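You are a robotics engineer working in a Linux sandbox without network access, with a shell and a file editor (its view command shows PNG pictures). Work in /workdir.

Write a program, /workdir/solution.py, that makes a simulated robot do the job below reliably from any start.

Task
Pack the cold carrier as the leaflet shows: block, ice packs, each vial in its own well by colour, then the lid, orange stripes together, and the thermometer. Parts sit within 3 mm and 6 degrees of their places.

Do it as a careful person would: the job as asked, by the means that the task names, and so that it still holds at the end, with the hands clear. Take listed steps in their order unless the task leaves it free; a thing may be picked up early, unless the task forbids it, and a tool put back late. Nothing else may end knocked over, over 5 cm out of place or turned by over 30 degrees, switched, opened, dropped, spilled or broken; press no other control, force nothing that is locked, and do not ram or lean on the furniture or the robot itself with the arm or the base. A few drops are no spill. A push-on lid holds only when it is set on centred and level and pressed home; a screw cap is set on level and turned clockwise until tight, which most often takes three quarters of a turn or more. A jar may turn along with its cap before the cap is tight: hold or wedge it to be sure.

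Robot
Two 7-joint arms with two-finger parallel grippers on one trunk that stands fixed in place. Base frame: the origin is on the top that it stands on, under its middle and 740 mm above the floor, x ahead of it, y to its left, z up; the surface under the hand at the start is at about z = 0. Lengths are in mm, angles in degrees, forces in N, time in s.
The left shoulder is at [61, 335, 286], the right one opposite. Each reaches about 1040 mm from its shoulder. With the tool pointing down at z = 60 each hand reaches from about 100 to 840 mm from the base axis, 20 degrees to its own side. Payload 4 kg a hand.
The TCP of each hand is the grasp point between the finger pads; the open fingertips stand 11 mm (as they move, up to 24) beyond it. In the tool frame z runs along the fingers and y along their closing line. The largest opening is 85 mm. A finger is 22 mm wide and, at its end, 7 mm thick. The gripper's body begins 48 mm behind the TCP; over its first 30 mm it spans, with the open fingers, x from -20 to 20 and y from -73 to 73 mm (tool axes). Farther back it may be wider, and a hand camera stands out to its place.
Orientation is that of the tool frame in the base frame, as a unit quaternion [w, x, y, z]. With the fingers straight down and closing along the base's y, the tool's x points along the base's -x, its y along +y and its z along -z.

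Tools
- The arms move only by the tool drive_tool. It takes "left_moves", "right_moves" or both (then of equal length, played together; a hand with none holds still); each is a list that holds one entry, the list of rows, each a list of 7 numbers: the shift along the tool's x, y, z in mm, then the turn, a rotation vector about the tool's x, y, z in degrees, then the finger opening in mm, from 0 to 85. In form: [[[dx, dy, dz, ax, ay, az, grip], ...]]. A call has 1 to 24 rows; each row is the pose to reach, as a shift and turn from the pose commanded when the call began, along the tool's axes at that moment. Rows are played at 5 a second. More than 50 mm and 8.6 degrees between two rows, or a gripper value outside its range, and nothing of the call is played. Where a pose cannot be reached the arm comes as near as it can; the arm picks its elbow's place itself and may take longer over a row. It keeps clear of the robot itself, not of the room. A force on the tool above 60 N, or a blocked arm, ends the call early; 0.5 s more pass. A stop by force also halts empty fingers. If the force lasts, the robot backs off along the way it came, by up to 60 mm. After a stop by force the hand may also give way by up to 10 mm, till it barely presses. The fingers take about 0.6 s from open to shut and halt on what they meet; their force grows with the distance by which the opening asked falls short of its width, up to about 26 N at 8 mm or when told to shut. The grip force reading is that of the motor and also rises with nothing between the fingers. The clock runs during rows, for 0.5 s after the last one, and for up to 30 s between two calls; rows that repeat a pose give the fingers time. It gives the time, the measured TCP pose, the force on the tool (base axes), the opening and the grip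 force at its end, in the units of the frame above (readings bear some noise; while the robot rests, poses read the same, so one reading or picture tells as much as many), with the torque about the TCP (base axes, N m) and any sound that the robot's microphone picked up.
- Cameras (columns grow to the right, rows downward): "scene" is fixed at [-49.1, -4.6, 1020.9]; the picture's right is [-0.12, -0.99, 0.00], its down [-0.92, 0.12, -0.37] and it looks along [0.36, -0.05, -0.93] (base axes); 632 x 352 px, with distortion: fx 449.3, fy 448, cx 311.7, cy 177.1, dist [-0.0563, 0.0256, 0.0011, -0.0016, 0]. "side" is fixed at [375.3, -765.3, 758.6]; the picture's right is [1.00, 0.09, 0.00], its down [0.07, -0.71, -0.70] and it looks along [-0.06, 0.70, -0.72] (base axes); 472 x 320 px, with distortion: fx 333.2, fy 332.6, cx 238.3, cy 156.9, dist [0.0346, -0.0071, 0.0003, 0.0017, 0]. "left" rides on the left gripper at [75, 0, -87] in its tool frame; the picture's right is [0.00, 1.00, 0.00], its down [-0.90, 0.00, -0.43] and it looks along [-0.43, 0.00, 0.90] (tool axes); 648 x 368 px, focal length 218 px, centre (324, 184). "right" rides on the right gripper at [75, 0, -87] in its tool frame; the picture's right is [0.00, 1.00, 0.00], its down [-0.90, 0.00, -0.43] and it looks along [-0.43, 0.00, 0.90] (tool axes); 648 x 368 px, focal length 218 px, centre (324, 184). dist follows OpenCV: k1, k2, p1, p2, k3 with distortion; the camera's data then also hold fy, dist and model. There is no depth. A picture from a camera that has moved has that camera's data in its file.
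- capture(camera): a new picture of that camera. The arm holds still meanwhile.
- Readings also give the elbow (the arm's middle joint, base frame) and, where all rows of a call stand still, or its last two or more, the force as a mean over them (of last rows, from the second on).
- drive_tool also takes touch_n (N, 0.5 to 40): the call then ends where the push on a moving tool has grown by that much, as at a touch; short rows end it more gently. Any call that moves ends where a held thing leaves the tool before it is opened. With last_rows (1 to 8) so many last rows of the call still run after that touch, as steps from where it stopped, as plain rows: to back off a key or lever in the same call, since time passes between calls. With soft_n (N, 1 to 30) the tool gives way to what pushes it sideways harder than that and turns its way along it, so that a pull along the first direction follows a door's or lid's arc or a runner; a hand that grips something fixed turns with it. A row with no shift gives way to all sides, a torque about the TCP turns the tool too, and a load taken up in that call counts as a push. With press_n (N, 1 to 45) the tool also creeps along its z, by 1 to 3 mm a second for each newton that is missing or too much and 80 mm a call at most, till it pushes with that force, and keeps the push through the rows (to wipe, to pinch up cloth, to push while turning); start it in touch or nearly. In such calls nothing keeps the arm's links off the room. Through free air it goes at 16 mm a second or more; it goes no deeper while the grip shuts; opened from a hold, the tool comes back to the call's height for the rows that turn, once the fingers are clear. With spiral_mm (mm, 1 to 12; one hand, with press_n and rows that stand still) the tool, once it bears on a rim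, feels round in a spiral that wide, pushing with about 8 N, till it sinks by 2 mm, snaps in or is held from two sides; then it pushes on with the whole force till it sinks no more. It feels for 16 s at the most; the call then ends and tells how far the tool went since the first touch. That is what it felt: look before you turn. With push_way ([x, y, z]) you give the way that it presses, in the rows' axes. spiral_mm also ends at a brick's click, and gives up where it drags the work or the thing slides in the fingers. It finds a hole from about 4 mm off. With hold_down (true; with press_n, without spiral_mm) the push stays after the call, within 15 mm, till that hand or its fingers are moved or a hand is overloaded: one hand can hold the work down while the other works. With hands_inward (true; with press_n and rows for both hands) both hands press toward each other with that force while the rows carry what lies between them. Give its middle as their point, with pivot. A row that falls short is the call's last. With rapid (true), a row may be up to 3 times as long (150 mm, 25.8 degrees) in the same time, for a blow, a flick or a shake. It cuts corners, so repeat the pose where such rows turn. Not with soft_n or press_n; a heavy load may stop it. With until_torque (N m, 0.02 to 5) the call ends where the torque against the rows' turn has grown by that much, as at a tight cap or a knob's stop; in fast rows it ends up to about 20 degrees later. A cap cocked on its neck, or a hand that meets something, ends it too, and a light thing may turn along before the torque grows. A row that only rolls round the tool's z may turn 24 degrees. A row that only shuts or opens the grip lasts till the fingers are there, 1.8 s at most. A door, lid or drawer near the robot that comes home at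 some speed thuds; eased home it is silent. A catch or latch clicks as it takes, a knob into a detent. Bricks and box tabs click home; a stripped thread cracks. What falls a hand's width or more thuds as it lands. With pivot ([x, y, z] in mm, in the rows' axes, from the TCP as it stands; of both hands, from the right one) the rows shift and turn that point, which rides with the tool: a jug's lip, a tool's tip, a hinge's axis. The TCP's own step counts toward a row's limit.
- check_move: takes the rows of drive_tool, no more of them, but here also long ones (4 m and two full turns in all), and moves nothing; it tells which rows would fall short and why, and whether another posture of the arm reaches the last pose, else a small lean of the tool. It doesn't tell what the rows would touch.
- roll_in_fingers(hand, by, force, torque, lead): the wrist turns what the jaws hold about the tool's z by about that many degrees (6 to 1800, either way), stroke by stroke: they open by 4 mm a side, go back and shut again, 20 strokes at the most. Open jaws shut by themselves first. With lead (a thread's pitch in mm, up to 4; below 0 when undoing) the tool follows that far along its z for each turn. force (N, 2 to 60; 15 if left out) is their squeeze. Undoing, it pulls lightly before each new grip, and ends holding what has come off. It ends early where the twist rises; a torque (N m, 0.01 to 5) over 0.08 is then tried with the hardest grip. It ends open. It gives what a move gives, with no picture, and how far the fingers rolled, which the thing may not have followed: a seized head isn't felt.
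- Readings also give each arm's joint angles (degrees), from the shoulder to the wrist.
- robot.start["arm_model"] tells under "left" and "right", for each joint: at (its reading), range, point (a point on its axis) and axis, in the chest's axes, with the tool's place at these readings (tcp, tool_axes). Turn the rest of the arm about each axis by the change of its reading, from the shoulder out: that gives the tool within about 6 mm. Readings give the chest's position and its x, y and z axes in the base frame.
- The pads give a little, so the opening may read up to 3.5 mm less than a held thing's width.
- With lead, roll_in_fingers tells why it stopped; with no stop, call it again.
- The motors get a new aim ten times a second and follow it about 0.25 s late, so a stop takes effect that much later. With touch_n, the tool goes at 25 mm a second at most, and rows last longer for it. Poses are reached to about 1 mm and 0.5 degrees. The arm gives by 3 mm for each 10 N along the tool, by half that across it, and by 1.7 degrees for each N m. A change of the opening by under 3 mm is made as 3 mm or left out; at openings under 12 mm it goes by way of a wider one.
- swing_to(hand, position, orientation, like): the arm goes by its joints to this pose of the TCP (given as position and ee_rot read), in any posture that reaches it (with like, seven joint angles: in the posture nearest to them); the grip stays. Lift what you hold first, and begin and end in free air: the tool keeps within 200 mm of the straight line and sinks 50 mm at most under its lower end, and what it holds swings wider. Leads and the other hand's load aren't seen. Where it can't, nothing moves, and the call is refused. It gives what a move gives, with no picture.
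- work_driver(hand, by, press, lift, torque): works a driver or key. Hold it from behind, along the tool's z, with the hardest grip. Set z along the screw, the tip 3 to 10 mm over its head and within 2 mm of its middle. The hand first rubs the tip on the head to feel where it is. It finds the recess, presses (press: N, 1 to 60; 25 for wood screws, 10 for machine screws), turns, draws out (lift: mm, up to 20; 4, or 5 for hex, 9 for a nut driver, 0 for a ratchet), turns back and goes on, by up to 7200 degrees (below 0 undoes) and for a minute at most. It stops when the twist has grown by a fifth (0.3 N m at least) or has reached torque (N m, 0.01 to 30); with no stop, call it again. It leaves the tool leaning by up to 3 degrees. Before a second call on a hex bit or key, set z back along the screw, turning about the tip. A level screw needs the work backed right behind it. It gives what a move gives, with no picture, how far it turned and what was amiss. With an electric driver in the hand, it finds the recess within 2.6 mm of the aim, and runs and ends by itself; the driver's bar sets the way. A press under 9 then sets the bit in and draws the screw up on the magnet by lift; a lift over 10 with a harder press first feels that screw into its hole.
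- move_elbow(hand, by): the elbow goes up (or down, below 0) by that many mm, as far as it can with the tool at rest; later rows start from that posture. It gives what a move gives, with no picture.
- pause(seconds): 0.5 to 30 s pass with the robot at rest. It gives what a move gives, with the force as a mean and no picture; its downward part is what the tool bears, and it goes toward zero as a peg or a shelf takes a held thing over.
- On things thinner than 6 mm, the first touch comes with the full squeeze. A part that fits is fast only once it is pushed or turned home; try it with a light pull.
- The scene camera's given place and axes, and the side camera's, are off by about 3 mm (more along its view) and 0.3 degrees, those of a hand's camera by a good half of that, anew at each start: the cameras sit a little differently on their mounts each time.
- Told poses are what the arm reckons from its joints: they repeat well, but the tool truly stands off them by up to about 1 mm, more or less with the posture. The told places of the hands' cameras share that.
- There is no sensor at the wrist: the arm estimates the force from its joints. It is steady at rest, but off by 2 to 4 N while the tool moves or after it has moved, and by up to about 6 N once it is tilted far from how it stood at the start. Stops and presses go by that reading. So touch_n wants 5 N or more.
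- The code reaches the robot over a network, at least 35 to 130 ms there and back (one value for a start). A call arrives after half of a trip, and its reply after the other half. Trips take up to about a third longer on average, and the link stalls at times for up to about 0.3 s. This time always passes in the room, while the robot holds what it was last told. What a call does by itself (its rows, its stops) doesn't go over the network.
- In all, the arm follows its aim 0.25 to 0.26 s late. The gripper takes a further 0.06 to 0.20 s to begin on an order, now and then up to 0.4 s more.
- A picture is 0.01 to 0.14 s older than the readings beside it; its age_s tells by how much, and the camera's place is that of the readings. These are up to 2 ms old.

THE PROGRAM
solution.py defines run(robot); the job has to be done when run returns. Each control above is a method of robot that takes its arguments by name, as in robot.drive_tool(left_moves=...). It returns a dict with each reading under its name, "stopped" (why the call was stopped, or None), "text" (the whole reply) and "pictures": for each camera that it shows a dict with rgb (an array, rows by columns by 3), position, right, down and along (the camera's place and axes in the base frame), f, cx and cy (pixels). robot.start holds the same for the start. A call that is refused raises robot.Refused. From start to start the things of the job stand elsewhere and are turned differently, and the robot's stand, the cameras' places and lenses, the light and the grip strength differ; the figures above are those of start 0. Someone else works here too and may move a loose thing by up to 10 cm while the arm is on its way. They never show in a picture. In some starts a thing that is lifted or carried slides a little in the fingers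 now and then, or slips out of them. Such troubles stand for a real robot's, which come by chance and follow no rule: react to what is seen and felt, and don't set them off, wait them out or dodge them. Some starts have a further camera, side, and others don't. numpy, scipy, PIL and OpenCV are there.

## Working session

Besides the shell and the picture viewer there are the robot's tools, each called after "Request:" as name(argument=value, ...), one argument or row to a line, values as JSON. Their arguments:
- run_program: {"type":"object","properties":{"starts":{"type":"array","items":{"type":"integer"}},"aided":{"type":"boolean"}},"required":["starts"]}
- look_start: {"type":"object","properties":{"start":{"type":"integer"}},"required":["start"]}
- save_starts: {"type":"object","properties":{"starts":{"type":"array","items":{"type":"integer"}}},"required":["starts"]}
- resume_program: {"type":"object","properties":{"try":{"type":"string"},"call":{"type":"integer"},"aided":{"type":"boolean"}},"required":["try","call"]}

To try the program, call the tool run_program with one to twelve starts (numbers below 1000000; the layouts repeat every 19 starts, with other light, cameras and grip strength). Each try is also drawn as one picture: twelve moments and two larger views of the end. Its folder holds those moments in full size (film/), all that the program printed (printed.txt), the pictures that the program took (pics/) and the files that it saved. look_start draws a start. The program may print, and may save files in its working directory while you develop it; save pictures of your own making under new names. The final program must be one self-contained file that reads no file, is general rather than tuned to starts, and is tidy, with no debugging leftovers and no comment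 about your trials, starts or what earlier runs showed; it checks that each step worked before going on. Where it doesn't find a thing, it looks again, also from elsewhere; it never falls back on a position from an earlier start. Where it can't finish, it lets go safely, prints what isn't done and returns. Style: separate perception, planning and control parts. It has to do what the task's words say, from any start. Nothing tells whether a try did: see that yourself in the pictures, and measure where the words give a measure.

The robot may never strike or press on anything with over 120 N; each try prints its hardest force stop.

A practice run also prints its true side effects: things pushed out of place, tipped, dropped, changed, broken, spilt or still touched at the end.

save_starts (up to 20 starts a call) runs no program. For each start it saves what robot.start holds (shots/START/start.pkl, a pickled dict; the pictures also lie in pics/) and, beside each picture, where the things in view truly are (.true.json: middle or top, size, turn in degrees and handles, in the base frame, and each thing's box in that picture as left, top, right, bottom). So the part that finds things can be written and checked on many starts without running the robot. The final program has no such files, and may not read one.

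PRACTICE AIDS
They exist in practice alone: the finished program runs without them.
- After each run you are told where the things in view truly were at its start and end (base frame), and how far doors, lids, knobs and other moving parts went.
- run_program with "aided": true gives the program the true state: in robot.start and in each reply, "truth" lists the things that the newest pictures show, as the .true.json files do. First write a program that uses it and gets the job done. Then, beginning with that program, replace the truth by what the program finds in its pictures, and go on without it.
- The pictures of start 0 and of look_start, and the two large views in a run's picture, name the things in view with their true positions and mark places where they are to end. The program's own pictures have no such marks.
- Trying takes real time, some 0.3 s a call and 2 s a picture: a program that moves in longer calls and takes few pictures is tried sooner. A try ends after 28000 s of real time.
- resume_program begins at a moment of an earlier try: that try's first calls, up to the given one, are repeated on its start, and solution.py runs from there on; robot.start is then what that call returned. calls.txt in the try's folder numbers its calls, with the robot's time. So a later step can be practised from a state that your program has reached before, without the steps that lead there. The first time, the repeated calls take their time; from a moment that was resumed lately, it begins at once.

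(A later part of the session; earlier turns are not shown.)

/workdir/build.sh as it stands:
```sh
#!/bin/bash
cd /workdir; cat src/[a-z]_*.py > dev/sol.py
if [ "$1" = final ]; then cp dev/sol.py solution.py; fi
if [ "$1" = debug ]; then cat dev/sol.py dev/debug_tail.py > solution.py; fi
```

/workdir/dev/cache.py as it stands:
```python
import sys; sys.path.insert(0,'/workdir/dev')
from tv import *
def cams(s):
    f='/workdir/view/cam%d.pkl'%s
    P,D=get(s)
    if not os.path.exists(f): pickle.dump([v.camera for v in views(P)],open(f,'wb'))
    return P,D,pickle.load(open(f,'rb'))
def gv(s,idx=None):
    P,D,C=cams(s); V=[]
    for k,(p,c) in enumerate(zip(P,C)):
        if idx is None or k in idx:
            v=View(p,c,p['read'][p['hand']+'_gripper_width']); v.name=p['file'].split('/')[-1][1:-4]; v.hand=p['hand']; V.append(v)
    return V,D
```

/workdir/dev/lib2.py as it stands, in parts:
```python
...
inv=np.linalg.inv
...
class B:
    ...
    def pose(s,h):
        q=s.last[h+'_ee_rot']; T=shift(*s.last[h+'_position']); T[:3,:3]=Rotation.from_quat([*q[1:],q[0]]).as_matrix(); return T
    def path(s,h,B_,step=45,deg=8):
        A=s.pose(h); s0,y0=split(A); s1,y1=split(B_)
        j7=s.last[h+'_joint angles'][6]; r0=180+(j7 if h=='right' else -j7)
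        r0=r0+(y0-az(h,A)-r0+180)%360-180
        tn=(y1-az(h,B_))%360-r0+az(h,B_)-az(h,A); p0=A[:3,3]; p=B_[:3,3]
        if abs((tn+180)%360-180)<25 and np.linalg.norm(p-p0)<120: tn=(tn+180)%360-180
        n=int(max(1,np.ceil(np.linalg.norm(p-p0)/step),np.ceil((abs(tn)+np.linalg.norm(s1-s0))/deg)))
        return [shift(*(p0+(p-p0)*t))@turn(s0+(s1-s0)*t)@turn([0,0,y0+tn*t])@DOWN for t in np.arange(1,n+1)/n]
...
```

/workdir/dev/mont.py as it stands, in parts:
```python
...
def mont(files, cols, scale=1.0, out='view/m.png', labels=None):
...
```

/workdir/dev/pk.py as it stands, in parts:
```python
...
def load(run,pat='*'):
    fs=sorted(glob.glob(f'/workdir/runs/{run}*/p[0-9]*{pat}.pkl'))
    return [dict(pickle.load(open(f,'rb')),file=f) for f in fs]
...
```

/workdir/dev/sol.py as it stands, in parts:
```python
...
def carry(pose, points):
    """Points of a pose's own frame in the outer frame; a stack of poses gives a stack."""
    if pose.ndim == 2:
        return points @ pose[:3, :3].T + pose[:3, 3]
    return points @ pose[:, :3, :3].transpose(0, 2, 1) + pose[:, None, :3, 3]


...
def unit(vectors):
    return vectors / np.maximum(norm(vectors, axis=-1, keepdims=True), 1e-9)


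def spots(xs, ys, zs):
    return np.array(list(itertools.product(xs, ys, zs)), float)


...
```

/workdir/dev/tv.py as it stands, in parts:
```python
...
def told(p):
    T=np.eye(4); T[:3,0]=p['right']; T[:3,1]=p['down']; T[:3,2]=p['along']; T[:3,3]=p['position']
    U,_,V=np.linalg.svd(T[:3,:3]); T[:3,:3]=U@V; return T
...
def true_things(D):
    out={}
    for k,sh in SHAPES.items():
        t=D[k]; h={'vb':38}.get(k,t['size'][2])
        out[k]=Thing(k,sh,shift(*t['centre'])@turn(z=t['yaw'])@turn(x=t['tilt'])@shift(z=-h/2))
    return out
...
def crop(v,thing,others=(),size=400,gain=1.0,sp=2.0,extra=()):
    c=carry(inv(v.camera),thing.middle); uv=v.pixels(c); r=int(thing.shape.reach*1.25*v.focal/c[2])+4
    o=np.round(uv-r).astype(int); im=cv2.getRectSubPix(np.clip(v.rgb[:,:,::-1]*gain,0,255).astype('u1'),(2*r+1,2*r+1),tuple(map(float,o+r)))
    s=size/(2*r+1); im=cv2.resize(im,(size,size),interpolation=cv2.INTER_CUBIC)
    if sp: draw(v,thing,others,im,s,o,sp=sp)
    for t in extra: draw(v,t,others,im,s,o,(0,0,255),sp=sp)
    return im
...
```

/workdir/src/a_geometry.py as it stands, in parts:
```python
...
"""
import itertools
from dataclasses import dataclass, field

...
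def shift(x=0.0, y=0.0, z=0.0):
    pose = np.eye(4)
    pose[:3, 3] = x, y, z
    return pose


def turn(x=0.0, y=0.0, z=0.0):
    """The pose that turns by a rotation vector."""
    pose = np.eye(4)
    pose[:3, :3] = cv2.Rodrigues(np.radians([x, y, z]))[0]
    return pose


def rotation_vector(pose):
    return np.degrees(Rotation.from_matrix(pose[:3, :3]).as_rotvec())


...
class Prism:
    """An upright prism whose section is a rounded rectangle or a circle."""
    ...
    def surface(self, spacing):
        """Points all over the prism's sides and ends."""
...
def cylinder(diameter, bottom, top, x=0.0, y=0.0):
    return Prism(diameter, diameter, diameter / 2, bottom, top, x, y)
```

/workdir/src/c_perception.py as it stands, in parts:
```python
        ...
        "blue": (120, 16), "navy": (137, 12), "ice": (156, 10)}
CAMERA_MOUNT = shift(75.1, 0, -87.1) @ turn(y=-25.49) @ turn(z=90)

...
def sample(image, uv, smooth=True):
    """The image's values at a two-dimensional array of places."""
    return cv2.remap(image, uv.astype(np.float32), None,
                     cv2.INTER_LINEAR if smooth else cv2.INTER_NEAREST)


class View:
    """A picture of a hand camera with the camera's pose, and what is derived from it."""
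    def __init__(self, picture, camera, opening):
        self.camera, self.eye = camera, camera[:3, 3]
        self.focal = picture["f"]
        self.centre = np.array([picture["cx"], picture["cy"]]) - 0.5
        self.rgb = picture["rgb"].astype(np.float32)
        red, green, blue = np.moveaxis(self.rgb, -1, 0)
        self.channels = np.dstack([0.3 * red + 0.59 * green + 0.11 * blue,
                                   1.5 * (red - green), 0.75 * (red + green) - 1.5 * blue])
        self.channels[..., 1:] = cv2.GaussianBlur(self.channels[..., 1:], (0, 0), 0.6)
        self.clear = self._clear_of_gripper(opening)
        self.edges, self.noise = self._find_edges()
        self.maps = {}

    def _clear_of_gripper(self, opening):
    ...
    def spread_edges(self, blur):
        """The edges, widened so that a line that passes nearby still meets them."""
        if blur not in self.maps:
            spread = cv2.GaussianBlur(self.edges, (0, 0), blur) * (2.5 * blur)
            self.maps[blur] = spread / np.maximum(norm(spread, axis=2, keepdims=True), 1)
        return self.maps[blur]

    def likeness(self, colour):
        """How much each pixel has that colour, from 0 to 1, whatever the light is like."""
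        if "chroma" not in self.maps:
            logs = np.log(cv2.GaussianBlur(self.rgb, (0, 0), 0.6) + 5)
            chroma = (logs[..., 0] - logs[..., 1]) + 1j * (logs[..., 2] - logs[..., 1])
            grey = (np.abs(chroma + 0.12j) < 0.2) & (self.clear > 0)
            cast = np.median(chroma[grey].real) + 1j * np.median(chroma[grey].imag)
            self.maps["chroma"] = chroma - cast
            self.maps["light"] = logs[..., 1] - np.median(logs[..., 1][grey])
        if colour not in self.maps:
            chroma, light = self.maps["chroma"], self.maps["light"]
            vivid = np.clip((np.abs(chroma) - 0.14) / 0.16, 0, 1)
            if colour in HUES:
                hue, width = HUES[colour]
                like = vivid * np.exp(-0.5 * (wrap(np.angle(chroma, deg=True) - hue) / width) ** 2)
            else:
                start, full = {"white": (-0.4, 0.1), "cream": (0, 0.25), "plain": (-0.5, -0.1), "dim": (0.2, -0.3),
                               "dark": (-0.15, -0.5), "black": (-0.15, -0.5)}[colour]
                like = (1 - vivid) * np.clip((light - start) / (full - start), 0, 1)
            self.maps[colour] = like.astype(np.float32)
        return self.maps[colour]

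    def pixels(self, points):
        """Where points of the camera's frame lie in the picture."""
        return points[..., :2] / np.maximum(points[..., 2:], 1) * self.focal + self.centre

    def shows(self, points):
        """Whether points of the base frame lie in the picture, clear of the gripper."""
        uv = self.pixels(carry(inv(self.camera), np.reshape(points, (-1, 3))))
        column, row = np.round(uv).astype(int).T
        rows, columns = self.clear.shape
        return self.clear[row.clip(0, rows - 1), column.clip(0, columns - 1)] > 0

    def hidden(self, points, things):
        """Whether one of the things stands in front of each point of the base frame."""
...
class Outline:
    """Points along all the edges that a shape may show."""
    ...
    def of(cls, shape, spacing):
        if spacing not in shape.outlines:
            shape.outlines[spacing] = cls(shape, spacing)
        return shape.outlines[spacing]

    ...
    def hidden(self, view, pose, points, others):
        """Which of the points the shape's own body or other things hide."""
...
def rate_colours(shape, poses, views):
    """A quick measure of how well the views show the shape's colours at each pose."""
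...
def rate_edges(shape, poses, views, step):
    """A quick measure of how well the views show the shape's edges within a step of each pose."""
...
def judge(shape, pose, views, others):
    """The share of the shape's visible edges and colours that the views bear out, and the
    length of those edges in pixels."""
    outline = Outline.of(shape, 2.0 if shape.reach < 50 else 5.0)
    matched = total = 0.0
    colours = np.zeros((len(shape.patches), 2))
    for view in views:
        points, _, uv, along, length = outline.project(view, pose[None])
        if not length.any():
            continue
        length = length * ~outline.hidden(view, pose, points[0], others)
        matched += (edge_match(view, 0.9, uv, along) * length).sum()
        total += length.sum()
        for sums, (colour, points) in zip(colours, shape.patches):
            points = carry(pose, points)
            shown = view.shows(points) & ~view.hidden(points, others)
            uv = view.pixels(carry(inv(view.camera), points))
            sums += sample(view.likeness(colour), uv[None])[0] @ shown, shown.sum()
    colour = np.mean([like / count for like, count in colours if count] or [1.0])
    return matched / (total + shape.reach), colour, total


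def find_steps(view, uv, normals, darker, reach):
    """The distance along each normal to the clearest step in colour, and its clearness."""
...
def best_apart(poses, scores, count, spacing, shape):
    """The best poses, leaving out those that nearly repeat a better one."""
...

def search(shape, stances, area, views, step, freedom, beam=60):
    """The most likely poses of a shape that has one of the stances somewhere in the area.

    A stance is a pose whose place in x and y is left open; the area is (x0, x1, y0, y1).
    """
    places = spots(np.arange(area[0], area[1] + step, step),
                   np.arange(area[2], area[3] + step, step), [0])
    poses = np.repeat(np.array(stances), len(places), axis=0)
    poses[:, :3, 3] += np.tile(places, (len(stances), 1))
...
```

View /workdir/view/m.png

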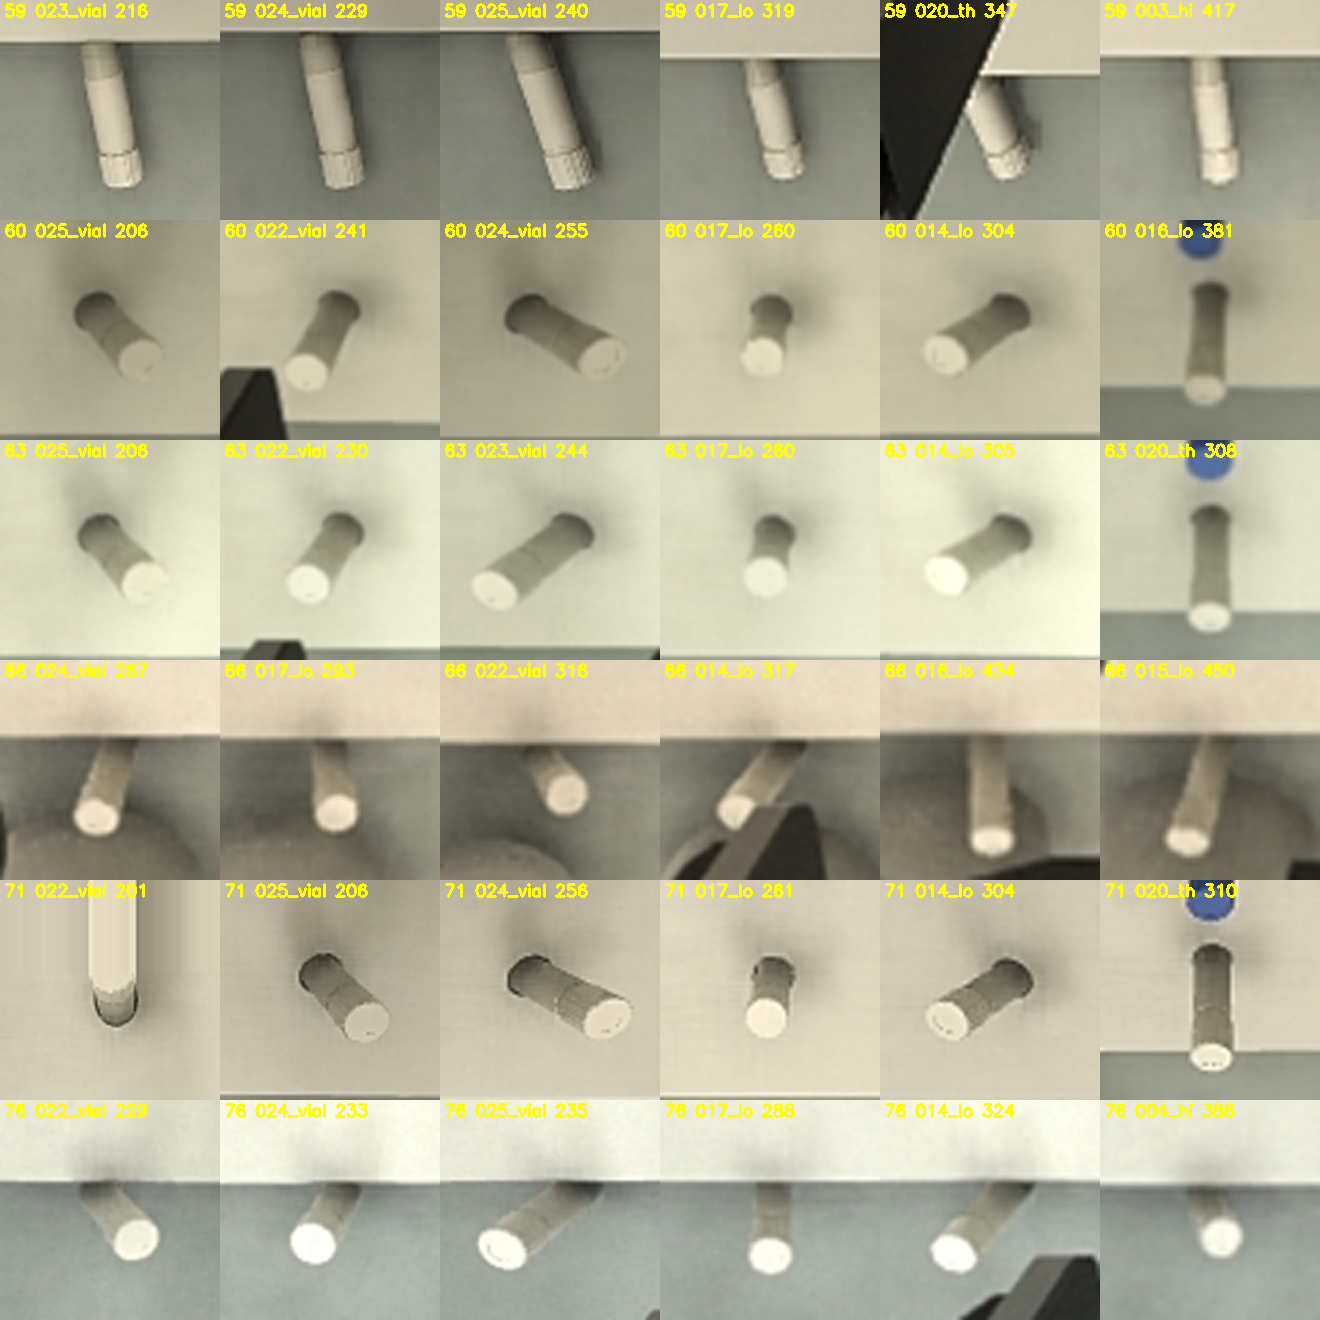

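```bash
cd /workdir; cat > dev/w2.py <<'E'
import sys; sys.path.insert(0,'/workdir/dev')
from cache import *
ims=[];L=[]
for s in (59,62,64,70,76):
    V,D=gv(s,range(14,26)); T=true_things(D)
    for k in COL:
        if D[k]['centre'][2]>26: continue
        t=T[k]; oth=[T[q] for q in T if q!=k]
        def q(v):
            d=v.eye-t.middle; s_=norm(np.cross(d,t.pose[:3,2]))/norm(d)
            return s_/norm(d)*(v.shows(carry(t.pose,spots([0],[0],(0,25,50)))).all())*(not v.hidden(carry(t.pose,spots([0],[0],(4,))),oth)[0])
        v=max(V,key=q); im=crop(v,t,oth,size=320,sp=0)
        c=carry(inv(v.camera),t.middle); uv=v.pixels(c); r=int(t.shape.reach*1.25*v.focal/c[2])+4; o=np.round(uv-r).astype(int); sc=320/(2*r+1)
        side=unit(np.cross(t.pose[:3,2],v.eye-t.middle)); near=np.cross(side,t.pose[:3,2])
        for z in range(0,51,10):
            for off in (9,):
                p=carry(t.pose,np.array([0,0,z]))+6.3*near+off*side; x,y=((v.pixels(carry(inv(v.camera),p))-o+.5)*sc-.5).astype(int); cv2.circle(im,(x,y),2,(0,0,255),-1); cv2.putText(im,str(z),(x+4,y+4),0,.4,(0,255,255),1)
        ims.append(im); L.append('%d %s'%(s,k))
mont(ims[:12],4,1,'view/m.png',L)
E
python3 dev/w2.py
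```

```text
(no output)
```

View /workdir/view/m.png

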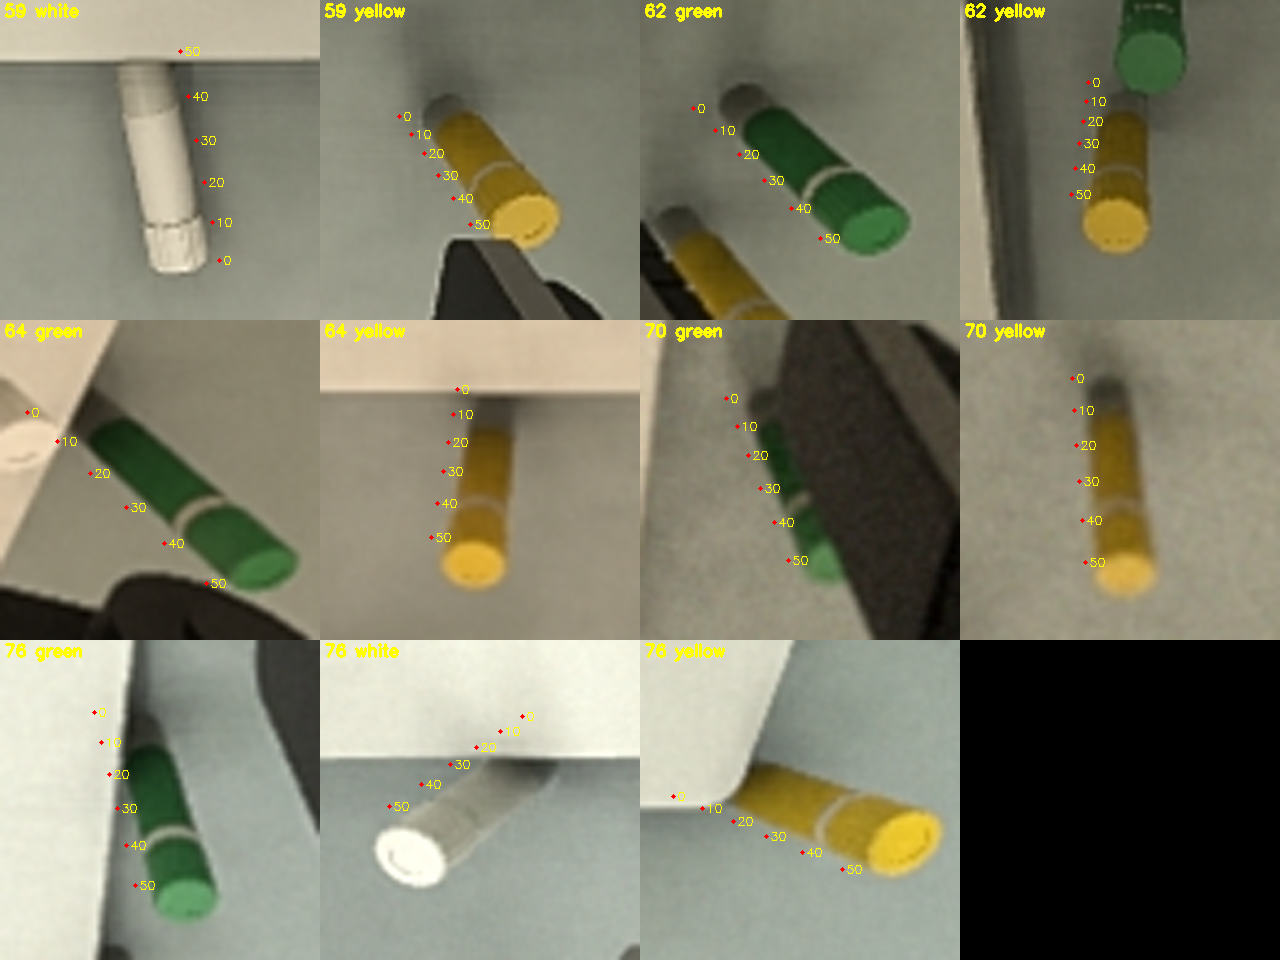

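```bash
cd /workdir; python3 - <<'E'
import pickle,numpy as np
for s in (0,7,30):
    S=pickle.load(open(f'shots/{s}/start.pkl','rb'))
    print([k for k in S.keys()] if s==0 else '', S['chest position'], S['chest axes'], S['left_position'], S['right_position'])
    m=S['arm_model']['right']
    print(m if s==0 else [j['point'] for j in m['joints']][:2])
E
cat > dev/w3.py <<'E'
import sys; sys.path.insert(0,'/workdir/dev')
from cache import *
ims=[];L=[]
for s in (59,62,63,64,65,67,68,69,70,71,74,76):
    V,D=gv(s,[21]); T=true_things(D); t=T['th']
    ims.append(crop(V[0],t,size=300,sp=0)); L.append('%d y%d t%d'%(s,D['th']['yaw'],D['th']['tilt']))
mont(ims,4,1,'view/m.png',L)
E
python3 dev/w3.py
```

```text
['stopped', 'text', 'time_s', 'left_position', 'left_ee_rot', 'left_ft_force', 'left_torque', 'left_gripper_width', 'left_grasp_force', 'left_joint angles', 'left_elbow', 'right_position', 'right_ee_rot', 'right_ft_force', 'right_torque', 'right_gripper_width', 'right_grasp_force', 'right_joint angles', 'right_elbow', 'chest position', 'chest axes', 'pictures', 'arm_model'] [-0.1, 0.2, 285.9] [[1.0, 0.0, 0.0], [0.0, 1.0, 0.0], [0.0, 0.0, 1.0]] [443.1, 121.1, 308.1] [446.3, -310.4, 311.3]
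{'at': [-48.56, 36.99, -89.3, 91.49, 37.03, 88.38, 138.16], 'range': [[-175.0, 175.0], [-126.0, 126.0], [-175.0, 175.0], [2.0, 145.0], [-175.0, 175.0], [-117.0, 117.0], [-175.0, 175.0]], 'point': [[60.0, -330.0, -128.3], [56.0, -333.6, 0.0], [135.0, -432.7, 168.1], [215.4, -523.7, 340.0], [367.5, -381.0, 337.9], [446.3, -310.3, 335.0], [446.3, -310.2, 167.5]], 'axis': [[0.0, 0.0, 1.0], [0.7496, 0.6619, 0.0], [-0.3982, 0.451, -0.7988], [-0.5195, 0.6068, 0.6016], [-0.7454, -0.666, 0.0281], [-0.6662, 0.7457, -0.0005], [-0.0004, 0.0003, 1.0]], 'slides': [False, False, False, False, False, False, False], 'tcp': [446.3, -310.3, 25.5], 'tool_axes': [[-1.0, 0.0011, -0.0004], [0.0011, 1.0, -0.0003], [0.0004, -0.0003, -1.0]]}
 [0.0, -0.1, 285.6] [[1.0, 0.0, 0.0], [0.0, 1.0, 0.0], [0.0, 0.0, 1.0]] [457.8, 43.7, 365.4] [437.5, -438.0, 330.8]Traceback (most recent call last):
  File "<stdin>", line 6, in <module>
KeyError: 'joints'
```

View /workdir/view/m.png

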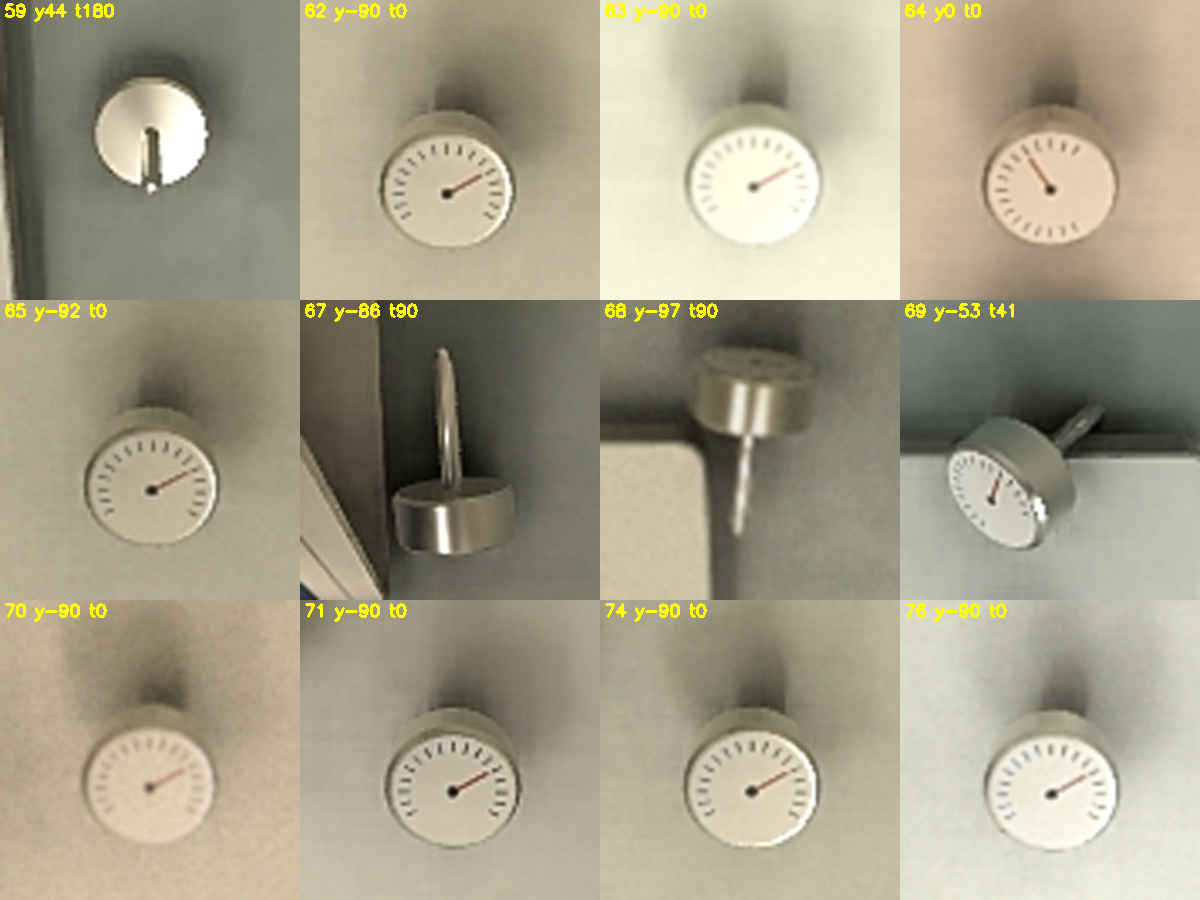

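```bash
cd /workdir; cat > src/b_things.py <<'E'
# ======================================================================================
# The things of the job. Each has its frame in the middle of its foot, with z up.
# ======================================================================================

UPRIGHT = [(0, 0)]


@dataclass(eq=False)
class Shape:
    solids: list                                 # prisms that make up its body
    marks: list = field(default_factory=list)    # (flat prism, 1 if darker inside, -1 if lighter)
    patches: list = field(default_factory=list)  # (colour, points that show it)
    rests: list = (UPRIGHT,)                     # groups of tilts (about x, y), likeliest first
    sinks: tuple = (0,)                          # how deep it may stand in a board
    sure: float = 0.45                           # the share of edges that leaves no doubt
    marks_only: bool = False                     # the solids' edges are not to be seen
    outlines: dict = field(default_factory=dict)

    def __post_init__(self):
        self.skin = np.vstack([solid.surface(min(12.0, solid.half.max())) for solid in self.solids])
        self.middle = (self.skin.min(axis=0) + self.skin.max(axis=0)) / 2
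        self.height = self.skin[:, 2].max()
        self.reach = norm(self.skin - self.middle, axis=1).max()
        self.round = not any(solid.core.any() for solid in self.solids)
        self.probes = self.middle + self.reach * spots(*([[0], [0], (-1, 1)] if self.round
                                                         else [(-1, 1), [0], (0, 1)]))


@dataclass(eq=False)
class Thing:
    name: str
    shape: Shape
    pose: np.ndarray = None

    @property
    def middle(self):
        return carry(self.pose, self.shape.middle)


WELLS = {"green": (-34, 14), "red": (0, 14), "white": (34, 14),
         "yellow": (-34, -14), "black": (0, -14), "blue": (34, -14)}
SLOTS = (-68, 68)
PORT = (56, 34)
BOARD_TOP = 16
NEEDLE_ANGLE = 30

BASE = Shape(
    [Prism(195.1, 115.1, 11.3, 0.7, 41.7), Prism(170.2, 89.2, 2.3, 41.7, 52)],
    [(Prism(99.4, 55.2, 0, 51.5, 51.5), 1), (Prism(160, 6, 0, 42.4, 42.4, y=-53), 0)]
    + [(Prism(19.3, 57, 0, 51.5, 51.5, x=x), 1) for x in SLOTS],
    [("orange", spots((-70, -35, 0, 35, 70), [-53], [42.5])),
     ("dark", spots((-70, 0, 70), (-36, 36), [52]))])
BLOCK = Shape(
    [Prism(97, 53.2, 1.5, 1, 42)],
    [(cylinder(14.3, 42, 42, x, y), 1) for x, y in WELLS.values()],
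    [("dim", spots((-34, 0, 34), (-14, 14), [42])), ("plain", spots((-17, 17), (-14, 14), [42]))],
    rests=[UPRIGHT, [(25, 0), (0, 20)], [(90, 0), (0, 90), (180, 0)]])
ICE_PACK = Shape(
    [Prism(17.9, 55.6, 5, 2.5, 63.5)],
    patches=[("ice", spots((-5, 5), (-22, 0, 22), (20, 40, 60)))],
    rests=[UPRIGHT, [(0, 90), (90, 0)], [(0, 35), (0, 70), (45, 0)]], sinks=(0, 12), sure=0.4)
LID = Shape(
    [Prism(196, 116, 12.8, 0, 69.3), Prism(58, 15.1, 2.2, 70, 92.5)],
    [(cylinder(18.5, 69.8, 69.8, *PORT), -1), (cylinder(6, 69.8, 69.8, *PORT), 1)],
    [("navy", spots((-88, -50, 88), (-48, 0, 48), [70])), ("dark", spots((-20, 0, 20), [0], [92])),
     ("plain", spots((52, 60), (30, 38), [70]))],
    rests=[UPRIGHT, [(18, 0), (-18, 0), (0, 14), (0, -14)]])
VIALS = {colour: Shape(
    [cylinder(12.8, 0, 50)] if colour == "white" else
    [cylinder(13, 39, 50), cylinder(12.4, 12, 36.5), cylinder(12, 0, 12)],
    patches=[("plain", spots([0], [0], (43, 49))) if colour == "white" else
             (colour, spots([0], [0], (16, 24, 31, 43, 49)))],
    rests=[UPRIGHT, [(90, 0)], [(180, 0), (60, 0), (120, 0)]], sinks=(0, 12), sure=0.4)
    for colour in WELLS}
THERMOMETER = Shape(
    [cylinder(31.6, 35.5, 47.7), cylinder(4.2, 0, 35.5)],
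    rests=[UPRIGHT + [(180, 0)], [(90, 0)], [(40, 0), (68, 0)]], sinks=(12,))
BOARD = Shape(
    [Prism(260, 280, 6, 0, 15.5)],
    patches=[("cream", spots((-115, -60, 0, 60, 115), (-125, -60, 0, 60, 125), [16]))])
VIAL_BOARD = Shape(
    BOARD.solids + [cylinder(16, 16, 38, 75, 75)],
    [(cylinder(14.5, 16, 16, x, y), 1) for x in (-75, 0, 75) for y in (-25, -90)], BOARD.patches)
LEAFLET = Shape(
    [Prism(420, 300, 0, -100, 0, y=150)], [(Prism(420, 300, 0, 0, 0, y=150), -1)],
    [("cream", spots((-205, -70, 70, 205), (5, 50), [0]))], marks_only=True)
LEAFLET_STANCE = shift(z=5) @ turn(z=-90) @ turn(x=60)

E
python3 - <<'E'
import re
p='src/c_perception.py'; s=open(p).read()
s=s.replace('''    def pixels(self, points):
        """Where points of the camera's frame''','''    def without(self, things):
        """A copy of the view that lacks the edges which these things account for."""
        kept = np.ones_like(self.clear)
        for thing in things:
            outline = Outline.of(thing.shape, 2.0)
            points, _, uv, _, length = (a[0] for a in outline.project(self, thing.pose[None]))
            shown = length > 0
            shown[shown] = ~outline.hidden(self, thing.pose, points[shown], [])
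            columns, rows = np.round(uv[shown]).astype(int).T
            kept[rows, columns] = 0
            if thing.shape is LEAFLET:
                face = carry(inv(self.camera) @ thing.pose, LEAFLET.marks[0][0].surface(30))
                if (face[:, 2] > 20).any():
                    corners = np.round(self.pixels(face[face[:, 2] > 20])).astype(np.int32)
                    cv2.fillConvexPoly(kept, cv2.convexHull(corners), 0)
        view = copy.copy(self)
        view.edges, view.spreads = self.edges * cv2.erode(kept, np.ones((5, 5)))[..., None], {}
        return view

    def colours(self, image, points):
        """The values of an image of this view at points of the base frame."""
        return sample(image, self.pixels(carry(inv(self.camera), points))[None])[0]

    def pixels(self, points):
        """Where points of the camera's frame''')
s=s.replace("        self.maps = {}\n","        self.maps, self.spreads = {}, {}\n")
s=s.replace('''        if blur not in self.maps:
            spread = cv2.GaussianBlur(self.edges, (0, 0), blur) * (2.5 * blur)
            self.maps[blur] = spread / np.maximum(norm(spread, axis=2, keepdims=True), 1)
        return self.maps[blur]''','''        if blur not in self.spreads:
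            spread = cv2.GaussianBlur(self.edges, (0, 0), blur) * (2.5 * blur)
            self.spreads[blur] = spread / np.maximum(norm(spread, axis=2, keepdims=True), 1)
        return self.spreads[blur]''')
s=s.replace('''                start, full = {"white": (-0.4, 0.1), "cream": (0, 0.25), "plain": (-0.5, -0.1), "dim": (0.2, -0.3),
                               "dark": (-0.15, -0.5), "black": (-0.15, -0.5)}[colour]
''','''                start, full = SHADES[colour]
''')
s=s.replace('''CAMERA_MOUNT =''','''SHADES = {"cream": (0, 0.25), "plain": (-0.5, -0.1), "dim": (0.2, -0.3), "dark": (-0.15, -0.5),
          "black": (-0.15, -0.5)}
CAMERA_MOUNT =''')
s=s.replace('''            uv = view.pixels(carry(inv(view.camera), points))
            sums += sample(view.likeness(colour), uv[None])[0] @ shown, shown.sum()
''','''            sums += view.colours(view.likeness(colour), points) @ shown, shown.sum()
''')
# search takes ready poses
i=s.index("def search("); 
s=s[:i]+'''def search(shape, poses, views, step, freedom):
    """The likeliest poses of a shape, closed in on from a stack of poses that lie a step apart."""
    colours = rate_colours(shape, poses, views)
    likely = colours >= 0.6 * colours.max()
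    poses = poses[likely]
    scores = rate_edges(shape, poses, views, step) + 0.5 * colours[likely]
    dice = np.random.default_rng(0)
    loose = np.array(freedom) > 1
    beam = 60 if shape.reach < 40 else 30
    while step > 1.2:
        poses, scores = best_apart(poses, scores, beam, 1.5 * step, shape)
        step, beam = step / 1.6, max(5, int(beam / 1.8))
        for _ in range(2):
            moves = dice.uniform(-1, 1, (len(poses), 24, 6)) * loose * step
            moves[:, 0] = 0
            turns = Rotation.from_rotvec(moves[..., 3:].reshape(-1, 3) / shape.reach).as_matrix()
            trials = np.repeat(poses, 24, axis=0)
            middles = carry(trials, shape.middle[None])[:, 0] + moves[..., :3].reshape(-1, 3)
            trials[:, :3, :3] = turns @ trials[:, :3, :3]
            trials[:, :3, 3] = middles - trials[:, :3, :3] @ shape.middle
            rated = rate_edges(shape, trials, views, step) + 0.5 * rate_colours(shape, trials, views)
            rated = rated.reshape(-1, 24)
            poses = trials.reshape(-1, 24, 4, 4)[np.arange(len(poses)), rated.argmax(axis=1)]
            scores = rated.max(axis=1)
    return best_apart(poses, scores, 5, 4, shape)[0]


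def stances(shape, tilts, step):
    """Poses of a shape that rests at the origin with one of the tilts, facing any way."""
    poses = []
    for lean in tilts:
        pose = turn(*lean)
        middle, low = carry(pose, shape.middle), carry(pose, shape.skin)[:, 2].min()
        pose = shift(-middle[0], -middle[1], -low * any(lean)) @ pose
        count = int(np.ceil(2 * np.pi * shape.reach / (1.5 * step)))
        if shape.round and lean[0] % 180 == 0:
            count = 1
        poses += [turn(z=360 * k / count) @ pose for k in range(count)]
    return np.array(poses)


def calibrate(pictures):
    """How a hand camera truly sits in its told frame, from pictures of the open finger pads."""
    lines = [((7, 42.87, 11.45), (-7, 42.87, 11.45), 10, 1),
             ((-11, 42.87, 4), (-11, 42.87, -23), 14, 1),
             ((11, 44.25, 4), (11, 44.25, -23), 14, -1),
             ((11, 49.5, -8), (11, 49.5, -23), 8, 1),
             ((11, 46, -26.13), (11, 48.5, -26.13), 4, -1)]
    points = np.vstack([np.linspace(first, last, count) for first, last, count, _ in lines])
    tangents = np.vstack([[np.subtract(last, first)] * count for first, last, count, _ in lines])
    darker = np.concatenate([[sign] * count for _, _, count, sign in lines])
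    points, tangents = (np.vstack([half, half * [1, -1, 1]]) for half in (points, unit(tangents)))
    darker = np.concatenate([darker, -darker])

    def solve(view):
        def project(error, spots_):
            return view.pixels(carry(inv(CAMERA_MOUNT @ shift(*error[:3]) @ turn(*error[3:6])), spots_))

        error = np.zeros(7)
        for reach in (7, 4, 2.5, 2):
            uv = project(error, points)
            normals = unit(project(error, points + 0.1 * tangents) - uv)[:, ::-1] * [-1, 1]
            normals *= darker[:, None]
            offset, clearness = find_steps(view, uv, normals, np.ones(len(uv)), reach)
            found = uv + offset[:, None] * normals
            error = least_squares(lambda e: np.concatenate([
                np.sqrt(clearness) * (((found - project(e, points)) * normals).sum(1) - e[6]) / 0.15,
                e / [1.2, 1.2, 1.2, 0.1, 0.1, 0.1, 0.3]]), error, loss="soft_l1").x
        return error

    error = np.median([solve(View(picture, np.eye(4), 85)) for picture in pictures], axis=0)
    return shift(*error[:3]) @ turn(*error[3:6])


'''
open(p,'w').write(s)
p='src/a_geometry.py'; s=open(p).read()
s=s.replace("import itertools\n","import copy\nimport heapq\nimport itertools\n")
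open(p,'w').write(s)
E
./build.sh; cat > dev/c1.py <<'E'
import sys; sys.path.insert(0,'/workdir/dev')
from cache import *
for s in range(59,78,2):
    P,D,C=cams(s)
    for h,idx in (('right',range(2,8)),('left',range(8,14))):
        t=time.time(); c=calibrate([P[i] for i in idx]); c2=calibrate([P[i] for i in range(14,20)]) if h=='right' else c; o=inv(told(P[idx[0]]))@C[idx[0]]
        print(s,h,c[:3,3].round(2),rotation_vector(c).round(2),'old-new',(o-c)[:3,3].round(2),(rotation_vector(o)-rotation_vector(c)).round(2),'rep',(c2-c)[:3,3].round(2),'%.1f'%(time.time()-t))
E
python3 dev/c1.py
```

```text
59 right [-1.    1.   -1.94] [ 0.01 -0.    0.05] old-new [ 0.03 -0.    0.  ] [ 0.   -0.02  0.  ] rep [ 0.    0.02 -0.02] 0.6
59 left [-1.63  0.59  1.42] [-0.05  0.    0.03] old-new [0.07 0.   0.01] [ 0.01 -0.03 -0.  ] rep [0. 0. 0.] 0.3
61 right [-2.6  -0.89  2.85] [ 0.08 -0.05  0.04] old-new [ 0.01 -0.06 -0.  ] [-0.03 -0.02 -0.  ] rep [ 0.11 -0.1   0.07] 0.6
61 left [ 0.65 -0.57 -0.61] [-0.01 -0.11  0.04] old-new [-0.01 -0.04 -0.01] [-0.02  0.01  0.  ] rep [0. 0. 0.] 0.2
63 right [-0.74  0.47  1.94] [-0.01  0.02 -0.07] old-new [ 0.04 -0.03  0.01] [-0.02 -0.02  0.  ] rep [-0.11 -0.03  0.01] 0.5
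63 left [ 1.42 -0.15  1.79] [0.01 0.05 0.12] old-new [-0.05 -0.02  0.  ] [-0.01  0.02 -0.02] rep [0. 0. 0.] 0.3
65 right [-0.18 -0.8   1.16] [0.   0.01 0.08] old-new [-0.02  0.02  0.02] [ 0.    0.   -0.01] rep [-0.06 -0.03  0.01] 0.5
65 left [-0.32 -0.57  1.96] [-0.03  0.02  0.02] old-new [-0.01 -0.01  0.01] [-0.01 -0.   -0.01] rep [0. 0. 0.] 0.3
67 right [ 1.    0.92 -2.01] [-0.01 -0.02  0.01] old-new [-0.    0.02  0.01] [ 0.02 -0.   -0.  ] rep [-0.03  0.    0.  ] 0.5
67 left [-0.48 -0.63  2.55] [ 0.09 -0.01  0.04] old-new [-0.01 -0.07 -0.  ] [-0.04 -0.   -0.  ] rep [0. 0. 0.] 0.2
69 right [ 0.72 -2.1   0.57] [-0.02  0.07  0.08] old-new [ 0.01 -0.01  0.  ] [-0.   -0.02 -0.01] rep [-0.01  0.    0.01] 0.5
69 left [-0.95 -0.11 -2.51] [-0.06  0.03  0.02] old-new [-0.01  0.02 -0.01] [0.01 0.   0.  ] rep [0. 0. 0.] 0.3
71 right [-1.56 -0.83  1.89] [ 0.04 -0.12  0.14] old-new [-0.02 -0.03  0.01] [-0.02  0.   -0.01] rep [ 0.01 -0.01  0.  ] 0.5
71 left [-0.51  1.29 -3.96] [ 0.02 -0.2   0.  ] old-new [ 0.02 -0.    0.02] [ 0.01 -0.02 -0.  ] rep [0. 0. 0.] 0.3
73 right [-0.76 -0.82  0.91] [ 0.1   0.12 -0.01] old-new [ 0.03 -0.06  0.01] [-0.03 -0.01  0.01] rep [-0.15  0.01 -0.01] 0.5
73 left [-0.34  0.13  2.04] [-0.04  0.    0.02] old-new [-0.04 -0.02 -0.  ] [-0.01  0.02 -0.  ] rep [0. 0. 0.] 0.3
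75 right [ 0.39 -0.64  1.5 ] [ 0.06 -0.07  0.02] old-new [ 0.04 -0.03 -0.  ] [-0.02 -0.02 -0.  ] rep [-0.05 -0.01  0.01] 0.5
75 left [-2.02 -0.32 -2.41] [ 0.01  0.05 -0.08] old-new [-0.   -0.02  0.01] [-0.02  0.01  0.  ] rep [0. 0. 0.] 0.3
77 right [ 2.32  0.76 -3.07] [-0.06  0.06  0.29] old-new [ 0.04  0.01 -0.01] [-0.   -0.02 -0.  ] rep [ 0.   -0.    0.01] 0.6
77 left [ 0.82 -1.81 -1.47] [-0.05  0.11  0.12] old-new [ 0.02 -0.03 -0.01] [-0.01 -0.03  0.  ] rep [0. 0. 0.] 0.3
```

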